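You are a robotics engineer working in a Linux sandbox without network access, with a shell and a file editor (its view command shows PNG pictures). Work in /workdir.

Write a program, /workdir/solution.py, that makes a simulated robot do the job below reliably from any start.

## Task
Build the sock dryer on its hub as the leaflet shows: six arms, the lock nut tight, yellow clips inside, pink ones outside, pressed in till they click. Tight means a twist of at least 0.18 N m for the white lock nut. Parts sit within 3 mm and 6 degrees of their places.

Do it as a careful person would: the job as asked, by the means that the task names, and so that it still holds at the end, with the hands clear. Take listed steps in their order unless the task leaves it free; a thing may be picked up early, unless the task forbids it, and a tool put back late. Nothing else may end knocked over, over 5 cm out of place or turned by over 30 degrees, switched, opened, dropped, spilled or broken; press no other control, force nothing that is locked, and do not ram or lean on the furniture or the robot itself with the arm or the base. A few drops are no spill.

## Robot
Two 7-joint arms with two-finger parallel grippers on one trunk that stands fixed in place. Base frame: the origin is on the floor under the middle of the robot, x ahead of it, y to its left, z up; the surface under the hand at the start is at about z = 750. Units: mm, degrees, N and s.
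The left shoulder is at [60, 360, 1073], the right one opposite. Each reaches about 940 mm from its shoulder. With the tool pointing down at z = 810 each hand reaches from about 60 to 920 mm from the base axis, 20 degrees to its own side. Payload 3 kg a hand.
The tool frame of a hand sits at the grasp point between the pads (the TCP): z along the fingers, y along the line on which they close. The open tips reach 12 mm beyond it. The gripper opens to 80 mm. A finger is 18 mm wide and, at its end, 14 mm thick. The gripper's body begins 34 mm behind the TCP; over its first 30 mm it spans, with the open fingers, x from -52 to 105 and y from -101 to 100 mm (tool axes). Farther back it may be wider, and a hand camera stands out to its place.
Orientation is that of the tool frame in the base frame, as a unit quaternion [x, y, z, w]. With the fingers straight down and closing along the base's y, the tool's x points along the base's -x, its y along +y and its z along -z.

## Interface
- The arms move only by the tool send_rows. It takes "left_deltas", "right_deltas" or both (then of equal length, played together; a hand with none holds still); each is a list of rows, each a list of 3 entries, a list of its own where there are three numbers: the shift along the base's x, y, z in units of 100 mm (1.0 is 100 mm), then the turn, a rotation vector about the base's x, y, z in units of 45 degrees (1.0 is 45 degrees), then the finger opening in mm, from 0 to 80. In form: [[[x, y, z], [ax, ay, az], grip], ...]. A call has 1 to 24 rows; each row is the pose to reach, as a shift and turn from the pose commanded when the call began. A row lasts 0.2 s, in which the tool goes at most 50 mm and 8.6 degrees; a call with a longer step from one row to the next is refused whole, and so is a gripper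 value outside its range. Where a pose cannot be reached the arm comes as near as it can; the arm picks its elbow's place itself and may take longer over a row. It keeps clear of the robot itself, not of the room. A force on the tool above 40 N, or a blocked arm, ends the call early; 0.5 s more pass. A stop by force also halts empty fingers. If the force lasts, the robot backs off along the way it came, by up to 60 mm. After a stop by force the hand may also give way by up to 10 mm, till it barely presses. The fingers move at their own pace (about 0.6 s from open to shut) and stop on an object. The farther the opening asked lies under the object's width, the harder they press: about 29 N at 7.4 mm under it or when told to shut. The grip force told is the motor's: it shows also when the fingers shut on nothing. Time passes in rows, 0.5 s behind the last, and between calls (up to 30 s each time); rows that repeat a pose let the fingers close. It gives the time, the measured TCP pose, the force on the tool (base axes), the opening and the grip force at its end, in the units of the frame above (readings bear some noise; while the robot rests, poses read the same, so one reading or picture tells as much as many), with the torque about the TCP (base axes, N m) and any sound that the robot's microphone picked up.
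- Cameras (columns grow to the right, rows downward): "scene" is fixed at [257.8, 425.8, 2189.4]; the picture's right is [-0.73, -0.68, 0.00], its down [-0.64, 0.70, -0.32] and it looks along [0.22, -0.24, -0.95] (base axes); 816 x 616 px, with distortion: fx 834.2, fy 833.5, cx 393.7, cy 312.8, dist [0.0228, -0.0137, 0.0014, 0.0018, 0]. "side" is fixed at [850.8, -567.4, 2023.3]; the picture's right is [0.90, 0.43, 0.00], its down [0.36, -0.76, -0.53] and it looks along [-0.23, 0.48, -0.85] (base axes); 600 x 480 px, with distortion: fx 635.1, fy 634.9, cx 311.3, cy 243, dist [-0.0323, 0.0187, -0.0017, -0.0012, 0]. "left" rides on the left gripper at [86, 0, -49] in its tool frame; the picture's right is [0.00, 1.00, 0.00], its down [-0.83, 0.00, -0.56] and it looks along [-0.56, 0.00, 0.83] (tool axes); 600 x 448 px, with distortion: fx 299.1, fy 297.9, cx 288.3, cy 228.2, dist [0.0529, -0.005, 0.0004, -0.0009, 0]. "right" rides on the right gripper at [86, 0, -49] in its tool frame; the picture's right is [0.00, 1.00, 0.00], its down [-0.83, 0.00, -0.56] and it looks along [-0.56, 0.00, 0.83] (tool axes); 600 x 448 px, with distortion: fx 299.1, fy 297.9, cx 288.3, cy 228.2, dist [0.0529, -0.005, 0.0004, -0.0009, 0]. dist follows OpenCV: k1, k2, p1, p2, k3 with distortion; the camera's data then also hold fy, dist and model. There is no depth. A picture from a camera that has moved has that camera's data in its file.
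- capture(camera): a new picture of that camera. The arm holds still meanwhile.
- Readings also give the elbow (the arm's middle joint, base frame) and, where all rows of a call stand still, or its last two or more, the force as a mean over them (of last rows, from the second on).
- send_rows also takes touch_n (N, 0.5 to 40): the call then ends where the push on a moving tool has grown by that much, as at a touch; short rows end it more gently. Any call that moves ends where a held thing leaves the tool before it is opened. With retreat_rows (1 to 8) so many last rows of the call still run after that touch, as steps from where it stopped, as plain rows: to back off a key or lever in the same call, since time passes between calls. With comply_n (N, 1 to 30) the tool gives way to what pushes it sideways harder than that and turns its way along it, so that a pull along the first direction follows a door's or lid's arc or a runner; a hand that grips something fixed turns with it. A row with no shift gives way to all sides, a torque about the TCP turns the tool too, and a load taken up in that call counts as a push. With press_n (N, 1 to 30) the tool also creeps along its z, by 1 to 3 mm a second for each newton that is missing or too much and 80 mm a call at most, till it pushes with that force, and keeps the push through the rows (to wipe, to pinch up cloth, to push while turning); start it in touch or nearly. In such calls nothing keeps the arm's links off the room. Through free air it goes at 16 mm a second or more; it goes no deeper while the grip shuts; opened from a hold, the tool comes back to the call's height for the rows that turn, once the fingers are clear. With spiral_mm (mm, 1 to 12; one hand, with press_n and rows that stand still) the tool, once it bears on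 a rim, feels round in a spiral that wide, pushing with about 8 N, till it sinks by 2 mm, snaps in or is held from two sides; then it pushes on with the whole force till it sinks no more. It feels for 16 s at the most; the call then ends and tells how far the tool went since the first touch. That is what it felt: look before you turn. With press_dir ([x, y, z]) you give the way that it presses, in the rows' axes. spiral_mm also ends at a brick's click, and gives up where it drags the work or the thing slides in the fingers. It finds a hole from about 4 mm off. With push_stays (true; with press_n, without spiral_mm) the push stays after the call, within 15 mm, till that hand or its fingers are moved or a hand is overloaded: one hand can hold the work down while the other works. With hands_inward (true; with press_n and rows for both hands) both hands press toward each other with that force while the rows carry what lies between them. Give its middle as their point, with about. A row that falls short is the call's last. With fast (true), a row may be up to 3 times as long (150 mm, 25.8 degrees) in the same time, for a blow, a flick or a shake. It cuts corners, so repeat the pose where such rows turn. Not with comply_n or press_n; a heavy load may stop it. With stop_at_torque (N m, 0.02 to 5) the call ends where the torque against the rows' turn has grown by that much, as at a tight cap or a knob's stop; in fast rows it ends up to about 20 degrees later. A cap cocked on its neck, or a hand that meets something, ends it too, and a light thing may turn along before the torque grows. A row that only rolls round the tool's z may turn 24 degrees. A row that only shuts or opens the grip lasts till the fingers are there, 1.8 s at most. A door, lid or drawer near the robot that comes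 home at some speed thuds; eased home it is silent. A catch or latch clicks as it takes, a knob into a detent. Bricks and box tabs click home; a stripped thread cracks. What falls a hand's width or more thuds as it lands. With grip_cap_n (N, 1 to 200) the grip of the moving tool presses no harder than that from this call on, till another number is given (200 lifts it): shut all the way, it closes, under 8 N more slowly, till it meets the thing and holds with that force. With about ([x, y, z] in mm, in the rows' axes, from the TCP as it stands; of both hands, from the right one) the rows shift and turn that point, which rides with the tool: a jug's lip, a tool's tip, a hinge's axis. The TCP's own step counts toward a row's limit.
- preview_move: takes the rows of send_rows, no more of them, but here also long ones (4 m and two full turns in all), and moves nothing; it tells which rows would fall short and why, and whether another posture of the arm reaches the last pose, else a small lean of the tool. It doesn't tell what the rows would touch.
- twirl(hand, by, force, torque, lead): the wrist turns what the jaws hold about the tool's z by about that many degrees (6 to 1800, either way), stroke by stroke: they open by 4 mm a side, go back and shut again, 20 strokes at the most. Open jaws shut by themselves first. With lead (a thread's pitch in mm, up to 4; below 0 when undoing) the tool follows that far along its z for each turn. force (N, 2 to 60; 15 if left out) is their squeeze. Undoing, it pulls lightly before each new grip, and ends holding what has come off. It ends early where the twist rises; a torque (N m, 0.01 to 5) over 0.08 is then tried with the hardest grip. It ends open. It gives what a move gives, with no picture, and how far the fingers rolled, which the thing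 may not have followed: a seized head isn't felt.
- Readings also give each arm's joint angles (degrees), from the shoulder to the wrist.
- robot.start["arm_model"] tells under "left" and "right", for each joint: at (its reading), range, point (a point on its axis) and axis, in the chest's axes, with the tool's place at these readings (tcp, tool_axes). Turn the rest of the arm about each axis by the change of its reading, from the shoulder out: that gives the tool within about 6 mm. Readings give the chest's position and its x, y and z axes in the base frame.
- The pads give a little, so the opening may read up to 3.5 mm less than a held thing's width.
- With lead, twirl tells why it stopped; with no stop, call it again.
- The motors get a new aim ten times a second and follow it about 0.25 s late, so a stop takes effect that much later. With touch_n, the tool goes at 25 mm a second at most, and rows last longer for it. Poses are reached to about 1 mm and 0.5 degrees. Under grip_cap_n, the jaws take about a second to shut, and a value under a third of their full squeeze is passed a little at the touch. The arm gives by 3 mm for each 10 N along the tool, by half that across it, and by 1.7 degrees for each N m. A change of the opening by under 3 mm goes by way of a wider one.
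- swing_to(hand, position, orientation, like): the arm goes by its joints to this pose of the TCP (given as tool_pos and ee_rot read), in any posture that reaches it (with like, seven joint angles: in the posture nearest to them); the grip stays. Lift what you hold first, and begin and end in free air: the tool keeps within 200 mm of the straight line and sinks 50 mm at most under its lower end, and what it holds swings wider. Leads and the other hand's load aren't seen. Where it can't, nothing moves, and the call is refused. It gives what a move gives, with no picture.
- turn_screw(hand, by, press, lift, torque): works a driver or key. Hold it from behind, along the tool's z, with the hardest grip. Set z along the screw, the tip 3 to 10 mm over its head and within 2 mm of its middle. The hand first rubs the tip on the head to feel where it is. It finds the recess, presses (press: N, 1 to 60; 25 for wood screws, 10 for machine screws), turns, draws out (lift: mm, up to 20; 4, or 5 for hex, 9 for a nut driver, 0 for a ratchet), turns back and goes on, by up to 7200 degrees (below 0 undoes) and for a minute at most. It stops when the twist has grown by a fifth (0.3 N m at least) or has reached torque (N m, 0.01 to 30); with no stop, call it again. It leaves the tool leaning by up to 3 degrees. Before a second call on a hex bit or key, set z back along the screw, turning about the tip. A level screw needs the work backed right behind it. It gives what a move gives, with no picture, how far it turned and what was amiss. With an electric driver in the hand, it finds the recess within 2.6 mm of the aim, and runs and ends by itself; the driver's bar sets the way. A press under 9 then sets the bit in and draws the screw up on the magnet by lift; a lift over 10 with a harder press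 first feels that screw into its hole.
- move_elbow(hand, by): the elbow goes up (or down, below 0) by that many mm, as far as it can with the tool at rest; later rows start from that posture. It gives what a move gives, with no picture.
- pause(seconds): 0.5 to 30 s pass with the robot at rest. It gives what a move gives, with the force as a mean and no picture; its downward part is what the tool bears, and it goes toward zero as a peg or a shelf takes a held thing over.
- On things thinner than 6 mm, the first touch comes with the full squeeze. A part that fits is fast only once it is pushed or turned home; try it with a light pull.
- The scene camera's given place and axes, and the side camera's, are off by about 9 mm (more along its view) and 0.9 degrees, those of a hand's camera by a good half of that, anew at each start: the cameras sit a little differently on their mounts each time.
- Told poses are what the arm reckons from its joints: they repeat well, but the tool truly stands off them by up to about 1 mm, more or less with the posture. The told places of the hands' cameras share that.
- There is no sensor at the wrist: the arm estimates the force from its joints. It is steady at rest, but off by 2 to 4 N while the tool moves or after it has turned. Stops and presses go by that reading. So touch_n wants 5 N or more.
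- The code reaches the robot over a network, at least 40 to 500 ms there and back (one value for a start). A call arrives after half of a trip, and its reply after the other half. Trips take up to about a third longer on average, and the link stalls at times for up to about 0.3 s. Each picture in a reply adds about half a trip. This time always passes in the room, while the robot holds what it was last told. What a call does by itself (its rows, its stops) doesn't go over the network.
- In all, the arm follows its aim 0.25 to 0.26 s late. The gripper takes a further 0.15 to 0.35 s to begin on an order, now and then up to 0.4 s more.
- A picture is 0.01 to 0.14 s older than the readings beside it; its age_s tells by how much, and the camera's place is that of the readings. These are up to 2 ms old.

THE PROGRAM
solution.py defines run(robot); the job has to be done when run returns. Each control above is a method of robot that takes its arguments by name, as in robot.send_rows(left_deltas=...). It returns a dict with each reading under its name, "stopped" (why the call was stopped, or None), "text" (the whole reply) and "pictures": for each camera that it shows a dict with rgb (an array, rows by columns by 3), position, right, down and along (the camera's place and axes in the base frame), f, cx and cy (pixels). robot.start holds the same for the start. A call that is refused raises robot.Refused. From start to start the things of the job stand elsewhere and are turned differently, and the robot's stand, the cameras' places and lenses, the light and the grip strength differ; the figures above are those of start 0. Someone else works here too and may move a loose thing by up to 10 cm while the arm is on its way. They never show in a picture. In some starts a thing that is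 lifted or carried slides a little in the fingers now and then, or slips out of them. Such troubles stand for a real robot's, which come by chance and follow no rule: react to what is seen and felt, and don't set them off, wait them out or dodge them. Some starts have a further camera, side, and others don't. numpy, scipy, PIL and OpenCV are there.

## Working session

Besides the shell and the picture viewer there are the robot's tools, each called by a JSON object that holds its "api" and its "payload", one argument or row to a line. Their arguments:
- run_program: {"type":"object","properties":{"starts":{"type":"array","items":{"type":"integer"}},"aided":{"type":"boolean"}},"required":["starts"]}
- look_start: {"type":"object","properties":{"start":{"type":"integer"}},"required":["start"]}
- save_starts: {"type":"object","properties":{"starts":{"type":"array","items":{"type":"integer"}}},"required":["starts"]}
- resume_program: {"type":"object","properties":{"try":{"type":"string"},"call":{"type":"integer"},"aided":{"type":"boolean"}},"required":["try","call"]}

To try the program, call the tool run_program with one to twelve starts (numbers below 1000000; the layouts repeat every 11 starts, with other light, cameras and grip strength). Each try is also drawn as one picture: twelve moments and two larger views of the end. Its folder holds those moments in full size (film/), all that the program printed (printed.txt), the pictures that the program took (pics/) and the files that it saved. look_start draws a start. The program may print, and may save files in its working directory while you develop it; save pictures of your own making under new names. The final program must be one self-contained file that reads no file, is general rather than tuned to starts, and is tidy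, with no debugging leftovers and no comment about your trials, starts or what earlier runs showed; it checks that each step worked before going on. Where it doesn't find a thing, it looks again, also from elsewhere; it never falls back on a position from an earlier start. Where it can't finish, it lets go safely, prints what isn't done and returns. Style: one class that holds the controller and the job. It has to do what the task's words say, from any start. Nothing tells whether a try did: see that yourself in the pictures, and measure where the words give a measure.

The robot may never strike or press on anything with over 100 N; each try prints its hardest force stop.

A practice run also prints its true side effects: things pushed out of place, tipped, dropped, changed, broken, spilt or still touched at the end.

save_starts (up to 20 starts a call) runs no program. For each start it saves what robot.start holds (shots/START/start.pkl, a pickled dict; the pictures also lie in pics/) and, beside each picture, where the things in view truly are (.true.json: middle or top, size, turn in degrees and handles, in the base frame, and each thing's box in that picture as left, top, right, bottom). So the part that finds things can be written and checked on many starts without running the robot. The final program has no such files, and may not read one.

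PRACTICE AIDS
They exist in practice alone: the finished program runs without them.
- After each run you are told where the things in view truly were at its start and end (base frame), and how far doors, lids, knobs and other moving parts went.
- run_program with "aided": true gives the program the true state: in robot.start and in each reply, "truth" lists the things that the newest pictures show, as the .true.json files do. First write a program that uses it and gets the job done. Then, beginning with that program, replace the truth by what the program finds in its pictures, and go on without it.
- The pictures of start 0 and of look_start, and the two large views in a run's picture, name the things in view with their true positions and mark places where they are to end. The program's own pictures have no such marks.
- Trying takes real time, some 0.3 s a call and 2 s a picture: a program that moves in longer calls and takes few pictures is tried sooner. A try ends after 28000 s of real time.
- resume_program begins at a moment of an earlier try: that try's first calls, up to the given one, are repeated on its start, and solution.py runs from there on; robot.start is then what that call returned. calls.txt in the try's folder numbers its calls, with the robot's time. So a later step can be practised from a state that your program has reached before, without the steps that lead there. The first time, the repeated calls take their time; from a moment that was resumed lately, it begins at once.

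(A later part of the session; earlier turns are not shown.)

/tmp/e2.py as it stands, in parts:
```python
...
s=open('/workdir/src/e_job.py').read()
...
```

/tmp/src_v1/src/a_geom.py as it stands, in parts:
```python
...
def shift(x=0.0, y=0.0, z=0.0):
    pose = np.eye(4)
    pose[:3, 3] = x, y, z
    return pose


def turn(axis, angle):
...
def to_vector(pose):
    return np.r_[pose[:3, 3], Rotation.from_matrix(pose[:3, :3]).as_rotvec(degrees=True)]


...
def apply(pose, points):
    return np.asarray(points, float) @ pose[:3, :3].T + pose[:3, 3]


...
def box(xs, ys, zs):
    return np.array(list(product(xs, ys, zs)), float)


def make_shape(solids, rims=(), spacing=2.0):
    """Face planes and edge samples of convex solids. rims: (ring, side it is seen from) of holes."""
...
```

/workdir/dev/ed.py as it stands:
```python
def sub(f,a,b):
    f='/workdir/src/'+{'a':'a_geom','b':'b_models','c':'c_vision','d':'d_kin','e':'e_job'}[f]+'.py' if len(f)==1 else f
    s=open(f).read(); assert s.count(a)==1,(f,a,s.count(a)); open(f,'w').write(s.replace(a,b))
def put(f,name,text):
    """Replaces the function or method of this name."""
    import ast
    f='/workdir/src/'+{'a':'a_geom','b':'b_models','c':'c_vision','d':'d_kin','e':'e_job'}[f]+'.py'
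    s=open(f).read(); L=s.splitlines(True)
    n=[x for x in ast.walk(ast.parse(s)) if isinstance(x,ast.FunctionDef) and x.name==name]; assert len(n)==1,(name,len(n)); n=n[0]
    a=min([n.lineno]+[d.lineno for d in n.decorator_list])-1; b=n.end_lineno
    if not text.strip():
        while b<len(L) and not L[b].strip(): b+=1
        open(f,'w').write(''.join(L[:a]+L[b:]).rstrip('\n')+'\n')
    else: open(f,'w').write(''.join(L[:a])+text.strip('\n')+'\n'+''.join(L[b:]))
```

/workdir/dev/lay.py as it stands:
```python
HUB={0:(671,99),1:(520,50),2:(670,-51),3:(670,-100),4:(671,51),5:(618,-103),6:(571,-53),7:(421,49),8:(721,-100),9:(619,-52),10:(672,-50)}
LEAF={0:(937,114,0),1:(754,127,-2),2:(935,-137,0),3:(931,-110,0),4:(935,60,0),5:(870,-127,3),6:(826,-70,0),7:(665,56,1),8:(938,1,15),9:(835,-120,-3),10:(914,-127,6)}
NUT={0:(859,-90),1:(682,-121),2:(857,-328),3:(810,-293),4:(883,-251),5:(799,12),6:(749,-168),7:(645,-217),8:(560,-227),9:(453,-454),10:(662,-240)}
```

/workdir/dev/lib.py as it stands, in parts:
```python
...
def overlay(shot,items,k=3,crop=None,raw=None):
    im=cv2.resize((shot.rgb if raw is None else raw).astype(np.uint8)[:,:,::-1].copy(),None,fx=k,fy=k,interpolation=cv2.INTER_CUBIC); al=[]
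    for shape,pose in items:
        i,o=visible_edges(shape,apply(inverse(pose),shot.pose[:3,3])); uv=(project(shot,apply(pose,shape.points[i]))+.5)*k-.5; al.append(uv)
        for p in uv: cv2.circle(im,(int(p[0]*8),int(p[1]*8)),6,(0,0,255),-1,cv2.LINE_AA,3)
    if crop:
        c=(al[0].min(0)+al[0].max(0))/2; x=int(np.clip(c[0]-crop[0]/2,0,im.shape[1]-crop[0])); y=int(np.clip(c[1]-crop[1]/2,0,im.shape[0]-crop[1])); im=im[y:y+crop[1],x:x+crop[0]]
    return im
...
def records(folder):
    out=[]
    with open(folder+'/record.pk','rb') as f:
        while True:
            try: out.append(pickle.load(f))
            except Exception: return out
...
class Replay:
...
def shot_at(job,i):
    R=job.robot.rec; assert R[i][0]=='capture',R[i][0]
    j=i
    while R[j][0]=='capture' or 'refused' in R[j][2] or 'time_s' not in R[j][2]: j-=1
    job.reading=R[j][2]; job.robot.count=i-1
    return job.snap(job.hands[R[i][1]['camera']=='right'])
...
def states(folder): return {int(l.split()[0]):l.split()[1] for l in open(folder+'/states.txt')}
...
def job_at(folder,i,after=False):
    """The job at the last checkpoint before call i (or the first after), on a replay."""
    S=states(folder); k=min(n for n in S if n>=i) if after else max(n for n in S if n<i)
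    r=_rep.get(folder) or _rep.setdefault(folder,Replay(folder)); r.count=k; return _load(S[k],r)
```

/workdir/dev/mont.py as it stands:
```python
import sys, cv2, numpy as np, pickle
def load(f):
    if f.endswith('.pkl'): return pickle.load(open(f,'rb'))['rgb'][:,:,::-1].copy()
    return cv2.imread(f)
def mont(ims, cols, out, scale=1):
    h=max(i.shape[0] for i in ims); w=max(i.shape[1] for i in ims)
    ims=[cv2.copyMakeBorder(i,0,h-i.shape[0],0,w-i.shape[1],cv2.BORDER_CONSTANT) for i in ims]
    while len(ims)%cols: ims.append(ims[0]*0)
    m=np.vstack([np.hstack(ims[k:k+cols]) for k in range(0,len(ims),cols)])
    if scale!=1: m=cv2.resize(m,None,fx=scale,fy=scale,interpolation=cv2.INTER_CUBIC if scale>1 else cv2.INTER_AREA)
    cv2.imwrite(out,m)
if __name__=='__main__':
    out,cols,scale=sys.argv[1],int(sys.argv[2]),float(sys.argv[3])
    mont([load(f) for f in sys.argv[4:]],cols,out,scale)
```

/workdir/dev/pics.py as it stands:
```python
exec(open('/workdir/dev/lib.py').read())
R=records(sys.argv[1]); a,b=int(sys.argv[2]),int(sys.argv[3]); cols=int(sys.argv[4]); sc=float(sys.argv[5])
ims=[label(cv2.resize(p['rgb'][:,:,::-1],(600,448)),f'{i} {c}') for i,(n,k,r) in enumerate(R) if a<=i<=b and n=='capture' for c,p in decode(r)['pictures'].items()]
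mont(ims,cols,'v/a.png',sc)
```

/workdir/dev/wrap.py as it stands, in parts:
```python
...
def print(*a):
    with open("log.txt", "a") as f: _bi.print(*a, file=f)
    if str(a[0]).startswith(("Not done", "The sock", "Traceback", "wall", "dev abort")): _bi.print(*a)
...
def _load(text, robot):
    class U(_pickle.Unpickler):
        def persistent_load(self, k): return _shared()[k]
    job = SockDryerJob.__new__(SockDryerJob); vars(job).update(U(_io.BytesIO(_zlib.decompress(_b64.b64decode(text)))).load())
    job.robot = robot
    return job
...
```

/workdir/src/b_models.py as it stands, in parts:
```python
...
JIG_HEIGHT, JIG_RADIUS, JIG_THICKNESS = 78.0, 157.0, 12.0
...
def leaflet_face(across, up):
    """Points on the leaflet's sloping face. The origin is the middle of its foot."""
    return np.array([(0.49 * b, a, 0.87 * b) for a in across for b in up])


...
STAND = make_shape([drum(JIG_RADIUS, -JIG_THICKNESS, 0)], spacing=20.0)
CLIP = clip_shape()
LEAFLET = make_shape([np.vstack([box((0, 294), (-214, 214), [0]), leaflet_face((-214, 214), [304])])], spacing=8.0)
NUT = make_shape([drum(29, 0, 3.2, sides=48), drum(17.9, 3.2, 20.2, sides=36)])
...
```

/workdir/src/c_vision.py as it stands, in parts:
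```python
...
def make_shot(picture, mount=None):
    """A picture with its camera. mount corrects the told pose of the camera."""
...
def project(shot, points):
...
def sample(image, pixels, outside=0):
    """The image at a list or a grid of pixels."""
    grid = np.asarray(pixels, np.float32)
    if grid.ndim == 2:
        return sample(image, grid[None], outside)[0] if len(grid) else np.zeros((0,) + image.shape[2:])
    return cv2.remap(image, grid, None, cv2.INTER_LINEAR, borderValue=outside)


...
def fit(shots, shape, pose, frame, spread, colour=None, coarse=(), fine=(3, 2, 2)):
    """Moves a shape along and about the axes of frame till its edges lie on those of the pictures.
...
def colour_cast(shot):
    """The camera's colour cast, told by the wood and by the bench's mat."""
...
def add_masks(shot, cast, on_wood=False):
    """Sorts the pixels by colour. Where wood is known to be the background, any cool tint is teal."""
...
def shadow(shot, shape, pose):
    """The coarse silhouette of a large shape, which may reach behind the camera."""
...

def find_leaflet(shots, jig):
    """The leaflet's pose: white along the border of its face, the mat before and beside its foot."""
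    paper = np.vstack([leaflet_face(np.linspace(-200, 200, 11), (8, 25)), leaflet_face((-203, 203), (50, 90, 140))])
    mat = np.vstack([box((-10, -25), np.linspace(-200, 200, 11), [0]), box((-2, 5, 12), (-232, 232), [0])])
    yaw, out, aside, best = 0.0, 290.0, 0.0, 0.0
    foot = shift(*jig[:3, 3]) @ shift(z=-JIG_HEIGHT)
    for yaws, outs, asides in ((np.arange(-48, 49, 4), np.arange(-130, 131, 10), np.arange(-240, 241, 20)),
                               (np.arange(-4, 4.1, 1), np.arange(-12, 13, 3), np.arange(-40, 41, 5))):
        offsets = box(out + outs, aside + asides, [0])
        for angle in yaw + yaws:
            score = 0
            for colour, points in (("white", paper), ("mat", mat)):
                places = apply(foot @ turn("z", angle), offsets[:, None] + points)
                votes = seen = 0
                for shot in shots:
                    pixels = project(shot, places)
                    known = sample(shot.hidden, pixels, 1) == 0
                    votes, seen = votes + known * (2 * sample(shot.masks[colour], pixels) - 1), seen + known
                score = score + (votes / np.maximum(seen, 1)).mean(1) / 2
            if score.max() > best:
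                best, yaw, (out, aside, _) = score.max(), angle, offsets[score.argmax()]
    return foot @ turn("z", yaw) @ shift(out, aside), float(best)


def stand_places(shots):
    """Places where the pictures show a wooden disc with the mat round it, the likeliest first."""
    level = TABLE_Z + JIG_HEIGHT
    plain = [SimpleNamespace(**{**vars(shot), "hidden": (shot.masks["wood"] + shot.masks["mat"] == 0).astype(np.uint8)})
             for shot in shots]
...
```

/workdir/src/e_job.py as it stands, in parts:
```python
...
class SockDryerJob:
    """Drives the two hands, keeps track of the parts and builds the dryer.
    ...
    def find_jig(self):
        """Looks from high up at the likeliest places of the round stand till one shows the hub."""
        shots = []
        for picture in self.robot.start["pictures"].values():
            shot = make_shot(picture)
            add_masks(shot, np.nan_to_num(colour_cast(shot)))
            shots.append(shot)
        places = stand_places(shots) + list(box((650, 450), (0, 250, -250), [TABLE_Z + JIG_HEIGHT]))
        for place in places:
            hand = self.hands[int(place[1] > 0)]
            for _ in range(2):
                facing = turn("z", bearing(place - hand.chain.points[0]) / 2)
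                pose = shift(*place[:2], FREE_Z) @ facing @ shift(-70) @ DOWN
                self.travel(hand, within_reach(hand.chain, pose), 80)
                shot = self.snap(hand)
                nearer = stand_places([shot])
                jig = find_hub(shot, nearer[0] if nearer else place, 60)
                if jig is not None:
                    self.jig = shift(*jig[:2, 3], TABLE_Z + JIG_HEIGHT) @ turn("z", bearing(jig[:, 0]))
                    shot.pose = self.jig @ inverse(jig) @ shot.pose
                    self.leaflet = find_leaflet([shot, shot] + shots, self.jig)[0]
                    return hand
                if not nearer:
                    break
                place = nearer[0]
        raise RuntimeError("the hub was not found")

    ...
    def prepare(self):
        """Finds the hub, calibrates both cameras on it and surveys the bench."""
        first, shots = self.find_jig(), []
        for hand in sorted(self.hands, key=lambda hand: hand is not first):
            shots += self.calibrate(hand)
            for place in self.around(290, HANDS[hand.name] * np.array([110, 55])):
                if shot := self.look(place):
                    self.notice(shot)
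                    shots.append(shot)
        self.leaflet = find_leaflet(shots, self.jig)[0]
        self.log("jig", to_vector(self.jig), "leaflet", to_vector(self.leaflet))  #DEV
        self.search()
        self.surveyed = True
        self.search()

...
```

```bash
cd /workdir; python3 dev/pics.py runs/012_start4 296 314 3 0.9; grep "leaflet" runs/012_start4/log.txt; ls runs/012_start4/film
```

```text
[30 82s] jig [669.9   50.49 828.     0.     0.    29.91] leaflet [1120.37  299.67  750.      0.      0.     -4.  ]
00_0s.png
01_43s.png
02_67s.png
03_110s.png
04_171s.png
05_220s.png
06_326s.png
07_518s.png
08_718s.png
09_995s.png
10_1112s.png
11_1245s.png
```

View /workdir/v/a.png

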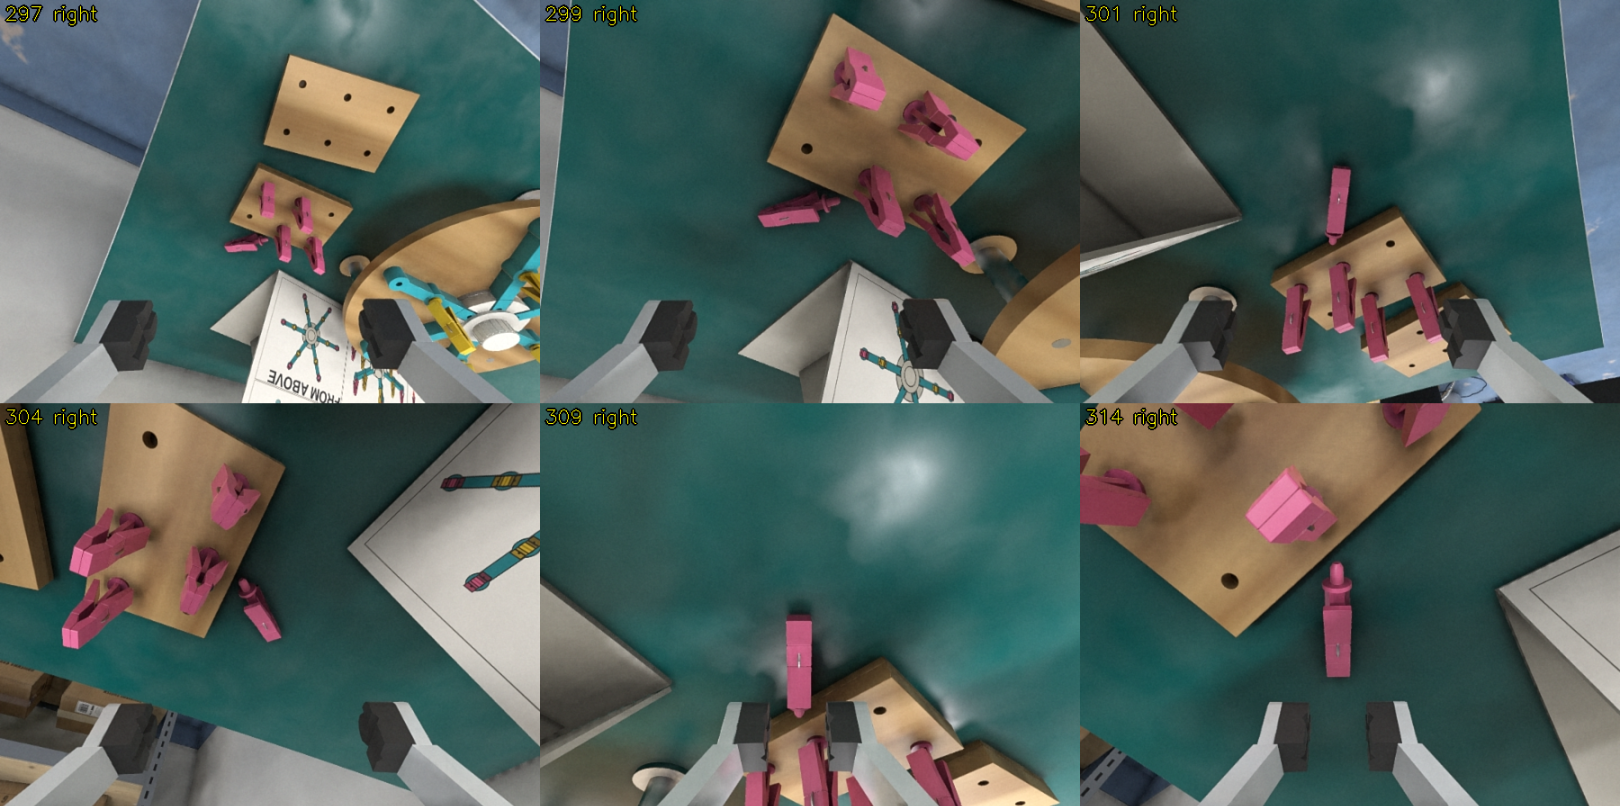

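```bash
cd /workdir; grep -H "leaflet \[" runs/*/log.txt | sed 's/.log.txt.*leaflet//' ; grep LEAF dev/lay.py; cat > dev/t13.py <<'EOF'
exec(open('dev/lib.py').read())
job=SockDryerJob(Replay(sys.argv[1])); job.log=lambda *a:None
_f=find_leaflet; K=[]
def find_leaflet(shots,jig):
    r=_f(shots,jig); print(len(shots),to_vector(r[0]),r[1]); K.append((shots,r)); return r
job.prepare()
shots,r=K[-1]
mont([overlay(s,[(LEAFLET,r[0])],1,raw=s.rgb*(1-.5*s.hidden[...,None])) for s in shots],4,'v/a.png',.7)
EOF
python3 dev/t13.py runs/012_start4
```

```text
runs/011_start11 [939.54 115.04 750.     0.     0.     0.  ]
runs/011_start12 [757.87 113.15 750.     0.     0.     2.  ]
runs/011_start13 [ 935.28 -135.1   750.      0.      0.      0.  ]
runs/011_start14 [ 935.94 -115.04  750.      0.      0.      0.  ]
runs/011_start15 [1121.28  298.11  750.      0.      0.     -4.  ]
runs/011_start16 [ 881.44 -126.68  750.      0.      0.      3.  ]
runs/011_start17 [832.66 -64.85 750.     0.     0.    -1.  ]
runs/011_start18 [670.15  52.93 750.     0.     0.     3.  ]
runs/011_start19 [939.1    0.48 750.     0.     0.    14.  ]
runs/011_start20 [ 844.   -112.95  750.      0.      0.     -3.  ]
runs/011_start21 [ 914.04 -128.68  750.      0.      0.      5.  ]
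runs/011_start3 [ 936.28 -110.25  750.      0.      0.      0.  ]
runs/012_start1 [755.76 132.59 750.     0.     0.    -3.  ]
runs/012_start4 [1120.37  299.67  750.      0.      0.     -4.  ]
runs/012_start6 [830.31 -59.87 750.     0.     0.     0.  ]
runs/012_start9 [ 839.94 -106.89  750.      0.      0.     -3.  ]
LEAF={0:(937,114,0),1:(754,127,-2),2:(935,-137,0),3:(931,-110,0),4:(935,60,0),5:(870,-127,3),6:(826,-70,0),7:(665,56,1),8:(938,1,15),9:(835,-120,-3),10:(914,-127,6)}
6 [1127.89  294.09  750.      0.      0.     -4.  ] 0.32731701078869047
12 [1120.37  299.67  750.      0.      0.     -4.  ] 0.38146391369047616
```

View /workdir/v/a.png

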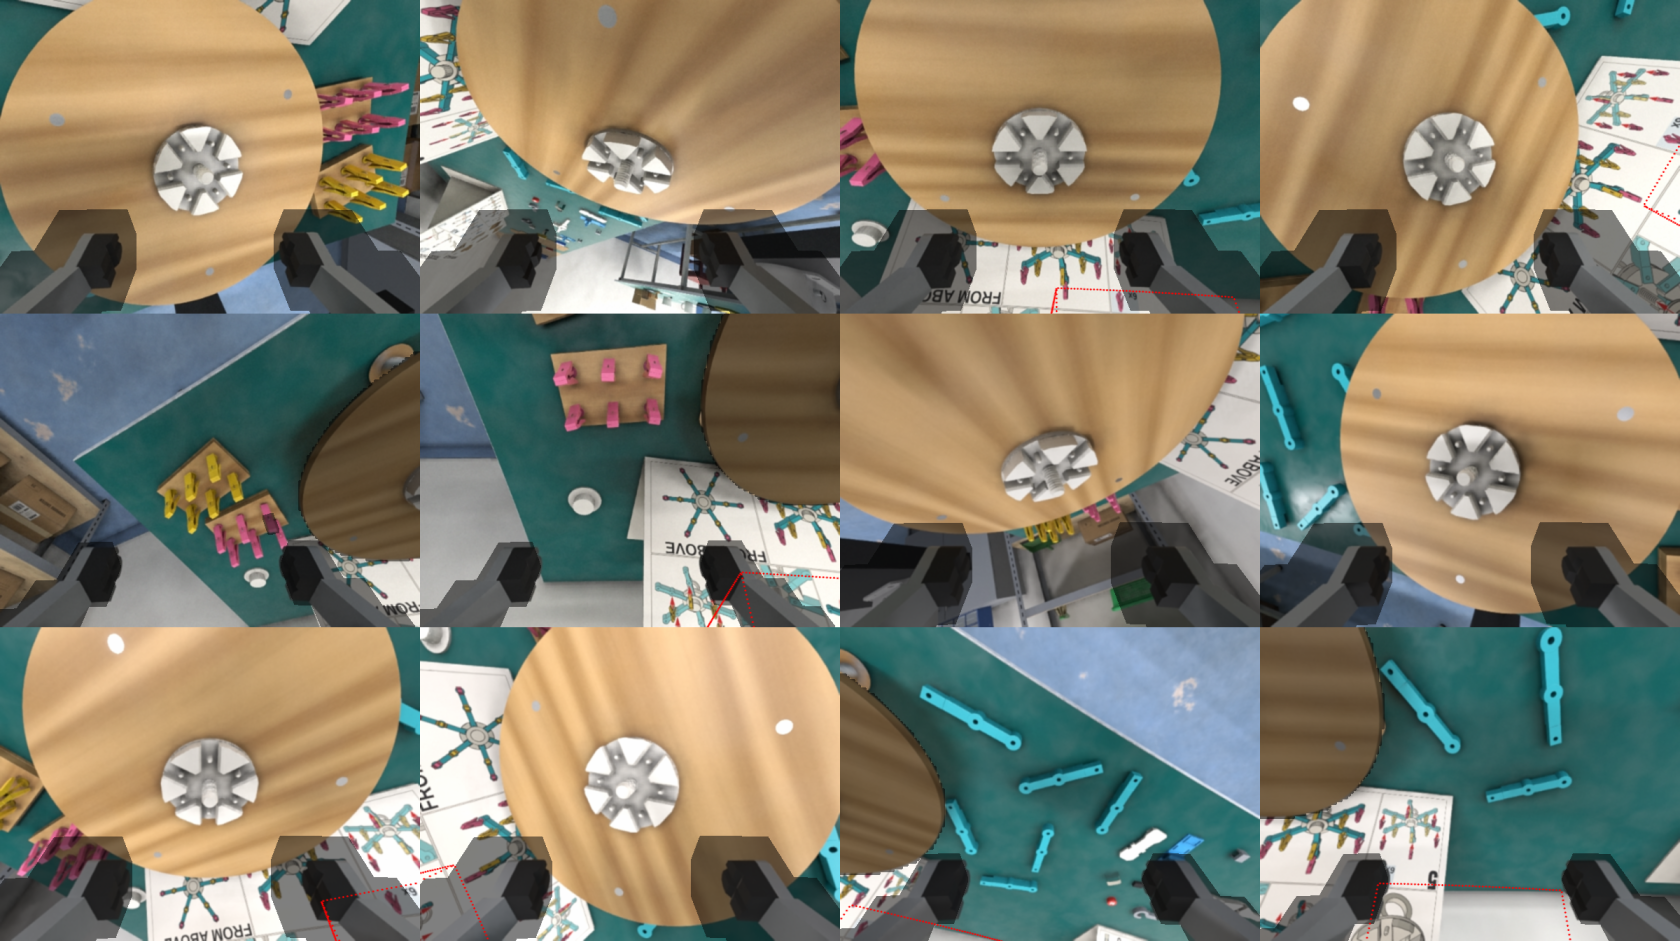

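```bash
cd /workdir; cat > dev/t14.py <<'EOF'
"""caches the shots given to find_leaflet"""
exec(open('dev/lib.py').read())
_f=find_leaflet
for d in sys.argv[1:]:
    R=records(d); S=states(d); k=min(n for n in S if n>0); job=_load(S[k],Replay(d)); shots=[]
    caps=[i for i in range(k) if R[i][0]=='capture']
    for i in caps[1:13]:
        s=shot_at(job,i); s.rgb=s.rgb.astype(np.float16); s.masks={c:s.masks[c].astype(np.uint8) for c in ('white','mat')}; shots.append(s)
    first=[shot_at(job,caps[0])]*2
    for p in job.robot.start['pictures'].values():
        s=make_shot(p); add_masks(s,np.nan_to_num(colour_cast(s))); first.append(s)
    pickle.dump((job.jig,first,shots),open('/tmp/leaf_'+d.split('/')[-1]+'.pk','wb'))
EOF
python3 dev/t14.py runs/011_start* runs/012_start*; cat > /tmp/e.py <<'EOF'
exec(open('dev/ed.py').read())
put('c','find_leaflet','''
def find_leaflet(shots, jig):
    """The leaflet's pose: white along the border of its face, the mat before and beside its foot."""
    shots = [SimpleNamespace(**{**vars(shot), "hidden": shot.hidden | shadow(shot, STAND, jig)}) for shot in shots]
    paper = np.vstack([leaflet_face(np.linspace(-200, 200, 11), (8, 25)), leaflet_face((-203, 203), (50, 90, 140))])
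    mat = np.vstack([box((-10, -25), np.linspace(-200, 200, 11), [0]), box((-2, 5, 12), (-232, 232), [0])])
    yaw, out, aside, best = 0.0, 270.0, 0.0, 0.0
    foot = shift(*jig[:3, 3]) @ shift(z=-JIG_HEIGHT)
    for yaws, outs, asides in ((np.arange(-48, 49, 4), np.arange(-180, 181, 10), np.arange(-240, 241, 20)),
                               (np.arange(-4, 4.1, 1), np.arange(-12, 13, 3), np.arange(-40, 41, 5))):
        offsets = box(out + outs, aside + asides, [0])
        for angle in yaw + yaws:
            score = 0
            for colour, points in (("white", paper), ("mat", mat)):
                places = apply(foot @ turn("z", angle), offsets[:, None] + points)
                votes = seen = 0
                for shot in shots:
                    pixels = project(shot, places)
                    known = sample(shot.hidden, pixels, 1) == 0
                    votes, seen = votes + known * (2 * sample(shot.masks[colour], pixels) - 1), seen + known
                score = score + (votes / np.maximum(seen, 1)).mean(1) / 2
            if score.max() > best:
                best, yaw, (out, aside, _) = score.max(), angle, offsets[score.argmax()]
    pose = foot @ turn("z", yaw) @ shift(out, aside)
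    r = fit(shots, LEAFLET, pose, pose, (15, 15, 0.01, 0.01, 0.01, 3), "white", (16, 8, 4), (3, 2))
    print(to_vector(pose)[[0,1,5]], round(best,2), to_vector(r[0])[[0,1,5]], round(r[1],2), end=' | ')
    return r
''')
EOF
python3 /tmp/e.py; cat > dev/t15.py <<'EOF'
exec(open('dev/lib.py').read())
for f in sorted(glob.glob('/tmp/leaf_*.pk'),key=lambda f:int(f.split('start')[1][:-3])%11):
    jig,first,shots=pickle.load(open(f,'rb'))
    for s in shots: s.rgb=s.rgb.astype(np.float32); s.masks={c:m.astype(np.float32) for c,m in s.masks.items()}
    print(int(f.split('start')[1][:-3])%11,end=' '); t=time.time(); find_leaflet(first,jig); r=find_leaflet(shots,jig); print(round(time.time()-t))
    if '012_start4' in f: mont([overlay(s,[(LEAFLET,r[0])],1) for s in shots],4,'v/a.png',.7)
EOF
python3 dev/t15.py
```

```text
0 [939.54 115.04   0.  ] 0.97 [938.07 111.97   0.4 ] 0.36 | [935.21 114.32   2.  ] 1.0 [938.14 112.25   0.34] 0.61 | 3
1 [752.18 128.81  -4.  ] 0.95 [751.73 123.76  -2.8 ] 0.41 | [756.11 131.62  -2.  ] 0.9 [751.94 130.03  -3.27] 0.55 | 2
1 [742.59 122.09  -2.  ] 0.84 [750.1  129.34  -3.08] 0.4 | [755.76 126.63  -2.  ] 0.94 [751.2  130.    -3.19] 0.46 | 2
2 [ 930.9  -140.54    1.  ] 0.84 [ 935.28 -140.85    1.71] 0.42 | [ 930.93 -129.67   -1.  ] 0.97 [ 936.35 -140.64    1.26] 0.58 | 2
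3 [ 935.94 -105.04    0.  ] 0.8 [ 934.84 -105.62    1.07] 0.42 | [ 926.81 -109.52   -1.  ] 0.98 [ 933.06 -115.98    0.53] 0.6 | 2
3 [ 923.28 -115.25    0.  ] 0.81 [ 933.06 -115.97    0.36] 0.34 | [ 927.28 -110.25    0.  ] 0.96 [ 934.76 -116.68    0.19] 0.69 | 2
4 [828.85  53.39  -8.  ] 0.66 [829.22  58.67  -7.91] 0.43 | [824.89  53.95  -8.  ] 0.64 [825.32  60.62  -8.37] 0.42 | 2
4 [826.7   54.97  -7.  ] 0.61 [829.12  57.9   -8.81] 0.32 | [827.48  57.2   -8.  ] 0.61 [827.27  57.1   -8.32] 0.34 | 2
5 [ 868.19 -122.37    3.  ] 0.83 [ 877.71 -123.45    3.24] 0.44 | [ 873.1  -120.92    1.  ] 0.98 [ 878.07 -124.35    3.11] 0.6 | 2
6 [827.31 -69.87   0.  ] 0.91 [828.42 -63.18  -0.08] 0.42 | [818.31 -59.87   0.  ] 0.98 [828.66 -63.21  -0.1 ] 0.55 | 2
6 [823.57 -69.7   -1.  ] 0.78 [826.95 -64.89  -0.94] 0.31 | [823.87 -60.27   0.  ] 0.98 [827.95 -63.78  -0.72] 0.4 | 2
7 [666.64  63.45   2.  ] 0.87 [667.53  65.65   0.9 ] 0.32 | [660.84  59.04   1.  ] 0.98 [670.77  62.96   1.18] 0.46 | 2
8 [911.7  -1.2  14. ] 0.76 [933.06   4.36  13.83] 0.35 | [934.74  -1.58  15.  ] 0.99 [936.    -1.77  14.11] 0.44 | 3
9 [ 830.55 -112.69   -2.  ] 0.87 [ 832.34 -114.46   -2.2 ] 0.43 | [ 830.43 -116.41   -3.  ] 0.87 [ 835.56 -116.68   -2.7 ] 0.63 | 2
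9 [ 840.25 -111.64   -4.  ] 0.91 [ 840.27 -116.74   -2.89] 0.57 | [ 843.74 -117.94   -3.  ] 0.79 [ 838.55 -117.78   -2.62] 0.47 | 3
10 [ 915.5  -135.38    7.  ] 0.98 [ 914.82 -131.75    6.43] 0.33 | [ 905.96 -131.51    7.  ] 0.97 [ 913.23 -129.6     6.73] 0.58 | 3
```

View /workdir/v/a.png

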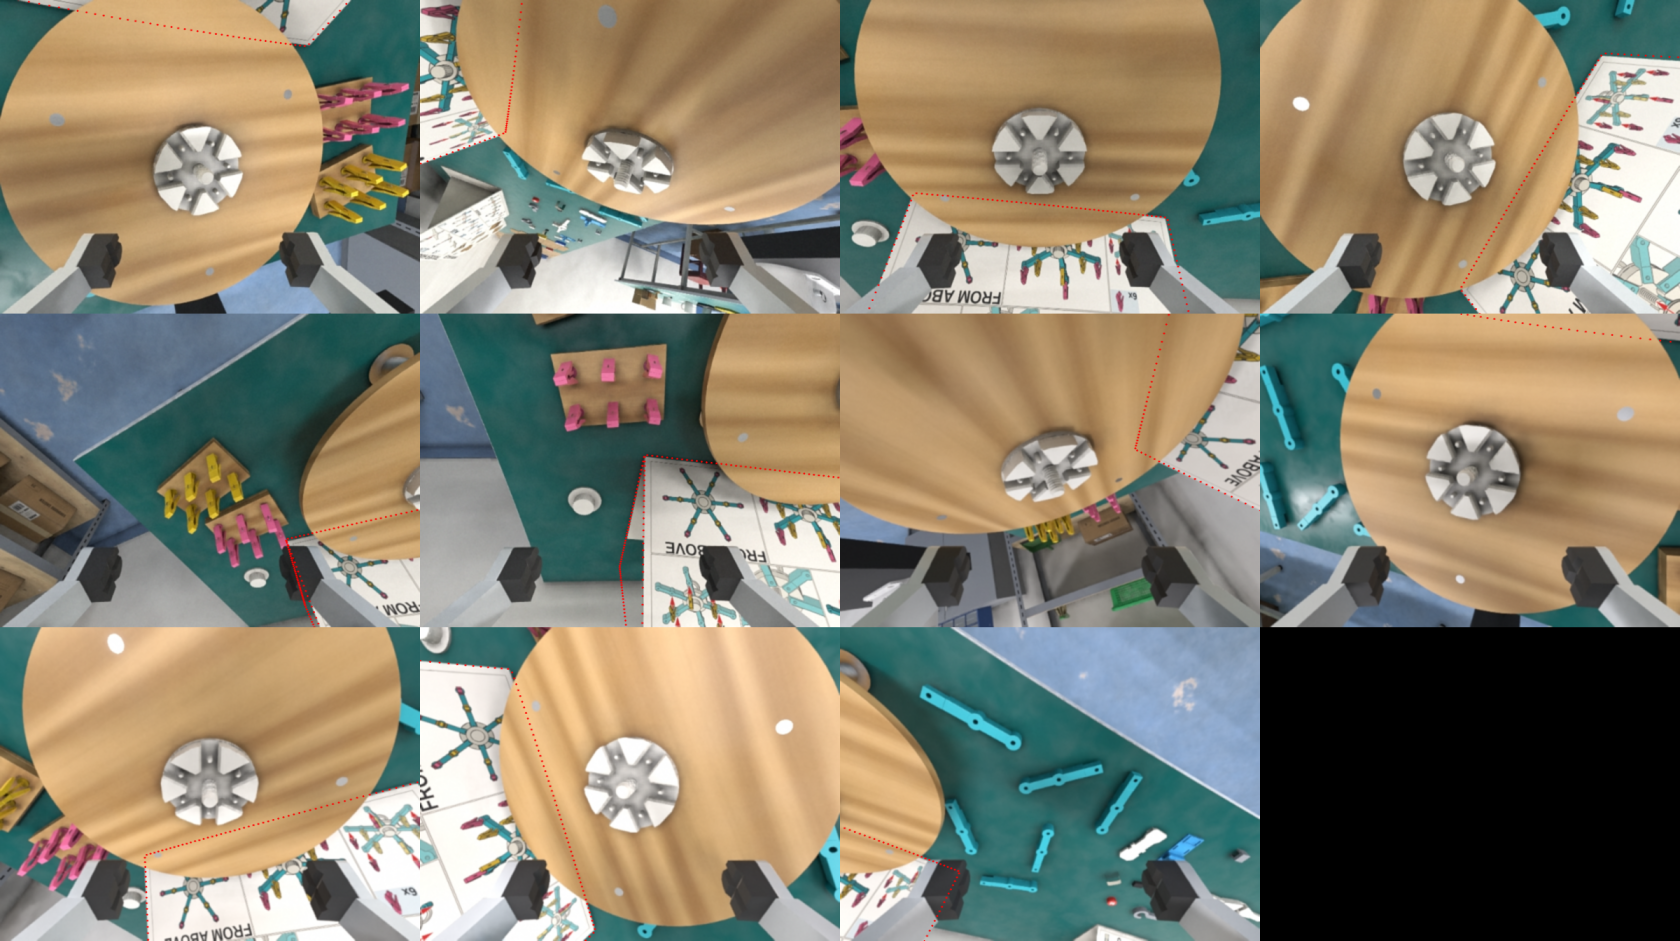

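```bash
cd /workdir; cat > dev/t16.py <<'EOF'
exec(open('dev/lib.py').read())
D=[]
for f in sorted(glob.glob('/tmp/leaf_*.pk'))[::2]:
    jig,first,shots=pickle.load(open(f,'rb'))
    for s in shots: s.rgb=s.rgb.astype(np.float32); s.masks={c:m.astype(np.float32) for c,m in s.masks.items()}; s.hidden=s.hidden|shadow(s,STAND,jig)
    D.append((shots,find_leaflet(shots,jig)[0]))
print()
def ev(w,a,L,d):
    sh=make_shape([np.vstack([box((0,d),(-w,w),[0]),box([L*np.cos(np.radians(a))],(-w,w),[L*np.sin(np.radians(a))])])],spacing=8.)
    return np.mean([fit(s,sh,p,p,(15,15,.01,.01,.01,3),fine=(4,3,2,2))[1] for s,p in D])
p=[214,60.6,304,160]
for r in range(2):
  for i,V in enumerate([range(206,219,2),np.arange(58,63.1,1),range(290,312,4),range(140,200,10)]):
    S=[ev(*p[:i],v,*p[i+1:]) for v in V]; p[i]=V[np.argmax(S)]; print(i,list(V),np.round(S,3))
print(p)
EOF
python3 dev/t16.py | tail -9
```

```text
0 [206, 208, 210, 212, 214, 216, 218] [0.6  0.58 0.6  0.62 0.58 0.55 0.53]
1 [np.float64(58.0), np.float64(59.0), np.float64(60.0), np.float64(61.0), np.float64(62.0), np.float64(63.0)] [0.58 0.59 0.6  0.61 0.61 0.62]
2 [290, 294, 298, 302, 306, 310] [0.62 0.62 0.62 0.62 0.62 0.62]
3 [140, 150, 160, 170, 180, 190] [0.62 0.62 0.62 0.62 0.62 0.62]
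0 [206, 208, 210, 212, 214, 216, 218] [0.6  0.59 0.62 0.62 0.58 0.57 0.54]
1 [np.float64(58.0), np.float64(59.0), np.float64(60.0), np.float64(61.0), np.float64(62.0), np.float64(63.0)] [0.59 0.59 0.6  0.61 0.61 0.62]
2 [290, 294, 298, 302, 306, 310] [0.62 0.62 0.62 0.62 0.62 0.62]
3 [140, 150, 160, 170, 180, 190] [0.62 0.62 0.62 0.62 0.62 0.62]
[212, np.float64(63.0), 306, 180]
```

```bash
cd /workdir; awk '/^\[26[0-9] /,0' runs/012_start9/log.txt | awk '/^\[32[0-9] /{exit}1' | grep -v "  seen" | cut -c1-200; tail -22 runs/012_start9/log.txt | cut -c1-200; python3 dev/pics.py runs/012_start9 409 418 2 0.9
```

```text
[260 788s] look [ 533. -189.  750.] [0, 0, 1, 0]
[267 805s] EXAMINED yellow clip [ 489. -261.  762.] [ 505.98 -232.31  772.37   85.52  -35.09  -33.19] score 0.69
[267 805s] PICK yellow clip right [ 506. -232.  772.   86.  -35.  -33.] site (0, 0, 43) [1. 0. 0.] lean 34 twist 0 cost 112
[271 822s]   hover [-0.3   0.23 -0.2   0.21  0.01 -0.32] d 141.74 known True
[272 826s]   grip 11.2 26.8 [-1.3  0.5  2.1] [-0.22 -0.62  0.27 -0.01  0.08  0.2 ]
[273 828s] LAY DOWN yellow clip [461. 205. 798.] -212.7
[281 851s] look [478. 201. 750.] [0, 0, 1, 0]
[289 875s] EXAMINED yellow clip [483. 198. 762.] [509.32 193.86 756.77  63.84 -79.02 -78.34] score 0.7
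[289 875s] PICK yellow clip right [509. 194. 757.  64. -79. -78.] site (0, 0, 8) [1. 0. 0.] lean 0 twist 0 cost 30
[291 886s]   hover [ 0.33  0.1  -0.   -0.   -0.   -0.04] d 151.87 known True
[292 889s]   grip 22.1 26.7 [0.5 1.5 0. ] [-0.06  0.28  0.37  0.05 -0.29 -0.18]
[293 891s] HAND OVER yellow clip to left site (0, 0, 38) [0. 1. 0.] lean 0 cost 14 149 [-0.18  0.71 -0.68] [-0.18 -0.71 -0.68]
[295 899s]   load [-1.72 -0.42  1.11 -0.04 -7.65  0.51] score 0.18 merit 0.06 0.13
[299 908s]   grip 11.8 26.8 [-3.   3.1  0. ] [-0.06 -0.62 -0.57  0.12 -0.09  0.22]
[301 911s]   to seat [620.  35.] cost 151
[304 919s]   load [-5.24 -0.09  1.73 -0.02  7.55 -0.03] score 0.74 merit 0.5 0.74
Planning anew: the yellow clip sits in the fingers otherwise than planned.
[304 919s]   to seat [620.  35.] cost 0
[306 921s]   load [ 0.74 -0.   -0.42 -0.03 -0.95 -0.01] score 0.73 merit 0.68 0.72
    [307] send_rows:  | heard: snap
[307 924s]   insert [-0.04 -0.05 -0.06] F [-0.5  0.9  0.2] snap
[310 928s] PICK yellow clip right [ 527. -313.  766.   -0.    0.   15.] site (0, 0, 38) [0. 1. 0.] lean 0 twist 0 cost 20
[313 936s]   hover [ 0.49  0.06  0.    0.   -0.   -0.  ] d 142.19 known True
[314 939s]   grip 11.8 26.8 [1.1 1.6 0.4] [-0.34 -0.39 -0.51  0.14 -0.21 -0.09]
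[315 941s]   to seat [546. -92.] cost 20
[315 941s] untangle right [-102.6  -32.4  113.5  139.5   51.9   38.5  -45.8]
[317 946s]   now [-24.3 -58.5  -0.6 141.5  -0.5  97.  -24.7] [ 269.98 -459.94 1230.01]
[319 949s]   load [-0.82  0.06  0.84  0.04  0.36 -0.06] score 0.73 merit 0.71 0.75
    [320] send_rows:  | heard: snap
[400 1117s]   seen arm [ 0.14 -0.39 -0.   -0.39] score 0.82 view 0.37 col 0.95
    [401] send_rows:  | heard: snap
[401 1120s]   insert [ 0.17 -1.01  0.09] F [ 0.6 -2.4  4.8] snap
[404 1123s]   seen pink clip [-0.76  0.5   0.    0.96] score 0.85 view 1.0 col 0.96
[404 1123s] PICK pink clip right [ 747. -369.  766.   -0.   -0.   31.] site (0, 0, 38) [0. 1. 0.] lean 0 twist 0 cost 12
[406 1127s]   hover [-0.18 -0.42 -0.    0.   -0.    1.18] d 142.7 known True
[407 1130s]   grip 11.8 27.1 [ 0.4 -0.3  1.3] [ 0.27 -0.72  0.49  0.03 -0.11 -0.18]
[408 1132s]   to seat [ 736. -122.] cost 15
    [409] send_rows: stopped in row 20 (right hand): the held thing left the tool | heard: thud
Planning anew: the pink clip slipped out of the right hand.
[411 1139s] look [ 743. -263.  750.] [0, 0, 0, 1]
[417 1150s] EXAMINED pink clip [ 725. -164.  762.] [ 722.39 -182.72  756.95   14.09  122.24  119.44] score 0.66
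Planning anew: no further pink clip can be reached.
Planning anew: no further pink clip can be reached.
Planning anew: no further pink clip can be reached.
Planning anew: no further pink clip can be reached.
Planning anew: no further pink clip can be reached.
Planning anew: no further pink clip can be reached.
Planning anew: no further pink clip can be reached.
Planning anew: no further pink clip can be reached.
dev abort at 25 mounted
wall 1624 cpu 275
```

View /workdir/v/a.png

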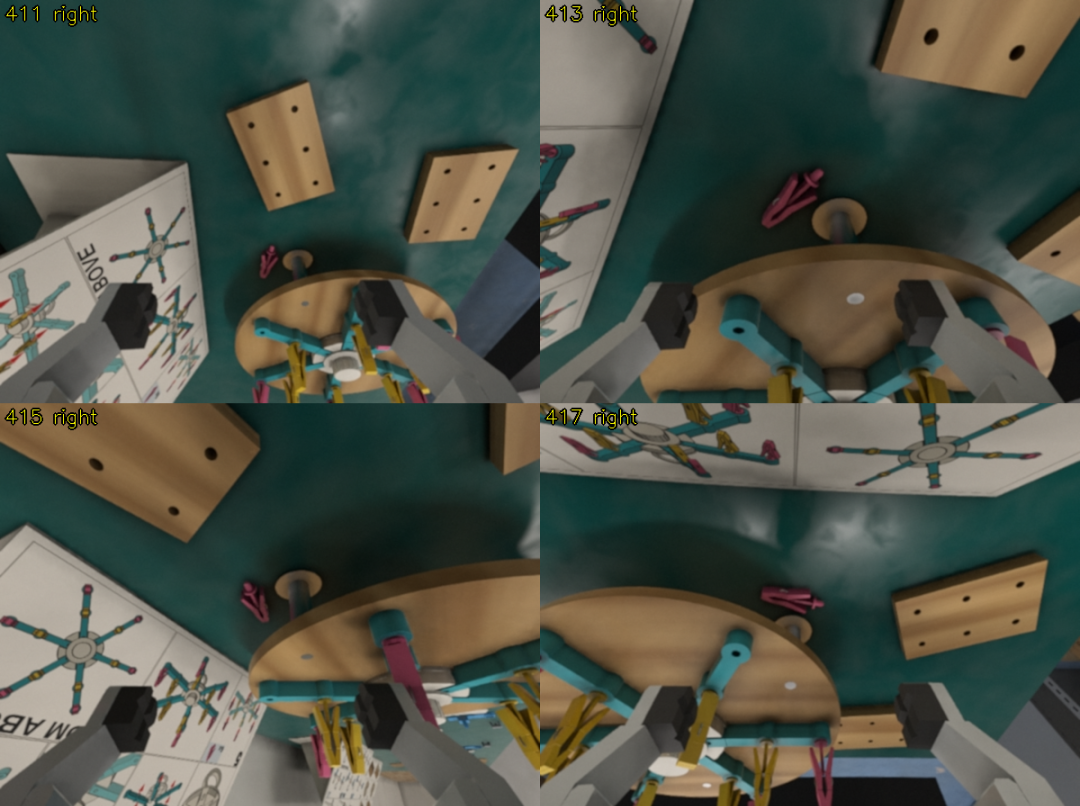

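```bash
cd /workdir; cat > /tmp/e.py <<'EOF'
exec(open('dev/ed.py').read())
sub('c','''    r = fit(shots, LEAFLET, pose, pose, (15, 15, 0.01, 0.01, 0.01, 3), "white", (16, 8, 4), (3, 2))
    print(to_vector(pose)[[0,1,5]], round(best,2), to_vector(r[0])[[0,1,5]], round(r[1],2), end=' | ')
    return r
''','''    return fit(shots, LEAFLET, pose, pose, (15, 15, 0.01, 0.01, 0.01, 3), "white", (16, 8, 4))[0]
''')
sub('e','find_leaflet([shot, shot] + shots, self.jig)[0]','find_leaflet([shot, shot] + shots, self.jig)')
sub('e','find_leaflet(shots, self.jig)[0]','find_leaflet(shots, self.jig)')
sub('b','(0.49 * b, a, 0.87 * b)','(0.47 * b, a, 0.883 * b)')
sub('b','box((0, 294), (-214, 214), [0]), leaflet_face((-214, 214), [304])','box((0, 180), (-211, 211), [0]), leaflet_face((-211, 211), [304])')
sub('dev/lay.py','LEAF={0:(937,114,0),1:(754,127,-2),2:(935,-137,0),3:(931,-110,0),4:(935,60,0),5:(870,-127,3),6:(826,-70,0),7:(665,56,1),8:(938,1,15),9:(835,-120,-3),10:(914,-127,6)}','LEAF={0:(938,112,0.3),1:(751,130,-3.2),2:(936,-141,1.3),3:(934,-116,.4),4:(826,59,-8.3),5:(878,-124,3.1),6:(828,-63,-.4),7:(670,63,1.2),8:(936,-2,14.1),9:(837,-117,-2.7),10:(913,-130,6.7)}')
EOF
python3 /tmp/e.py; cat > dev/t17.py <<'EOF'
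exec(open('dev/lib.py').read())
ims=[]
for d,I in (('012_start9',(411,)),('012_start4',(297,299,301))):
    jig,first,shots=pickle.load(open('/tmp/leaf_'+d+'.pk','rb'))
    for s in shots: s.rgb=s.rgb.astype(np.float32); s.masks={c:m.astype(np.float32) for c,m in s.masks.items()}
    L=find_leaflet(shots,jig); print(to_vector(L))
    for i in I: ims.append(overlay(shot_at(job_at('runs/'+d,i),i),[(LEAFLET,L)],1))
    L1=find_leaflet(first,jig); s=[s for s in first if s.rgb.shape[1]>700][0]
    ims.append(overlay(s,[(LEAFLET,L)],2,(600,448)))
mont(ims,3,'v/a.png',1)
EOF
python3 dev/t17.py
```

```text
[ 835.71 -113.8   750.      0.     -0.     -2.72]
[825.5   57.74 750.     0.    -0.    -8.09]
```

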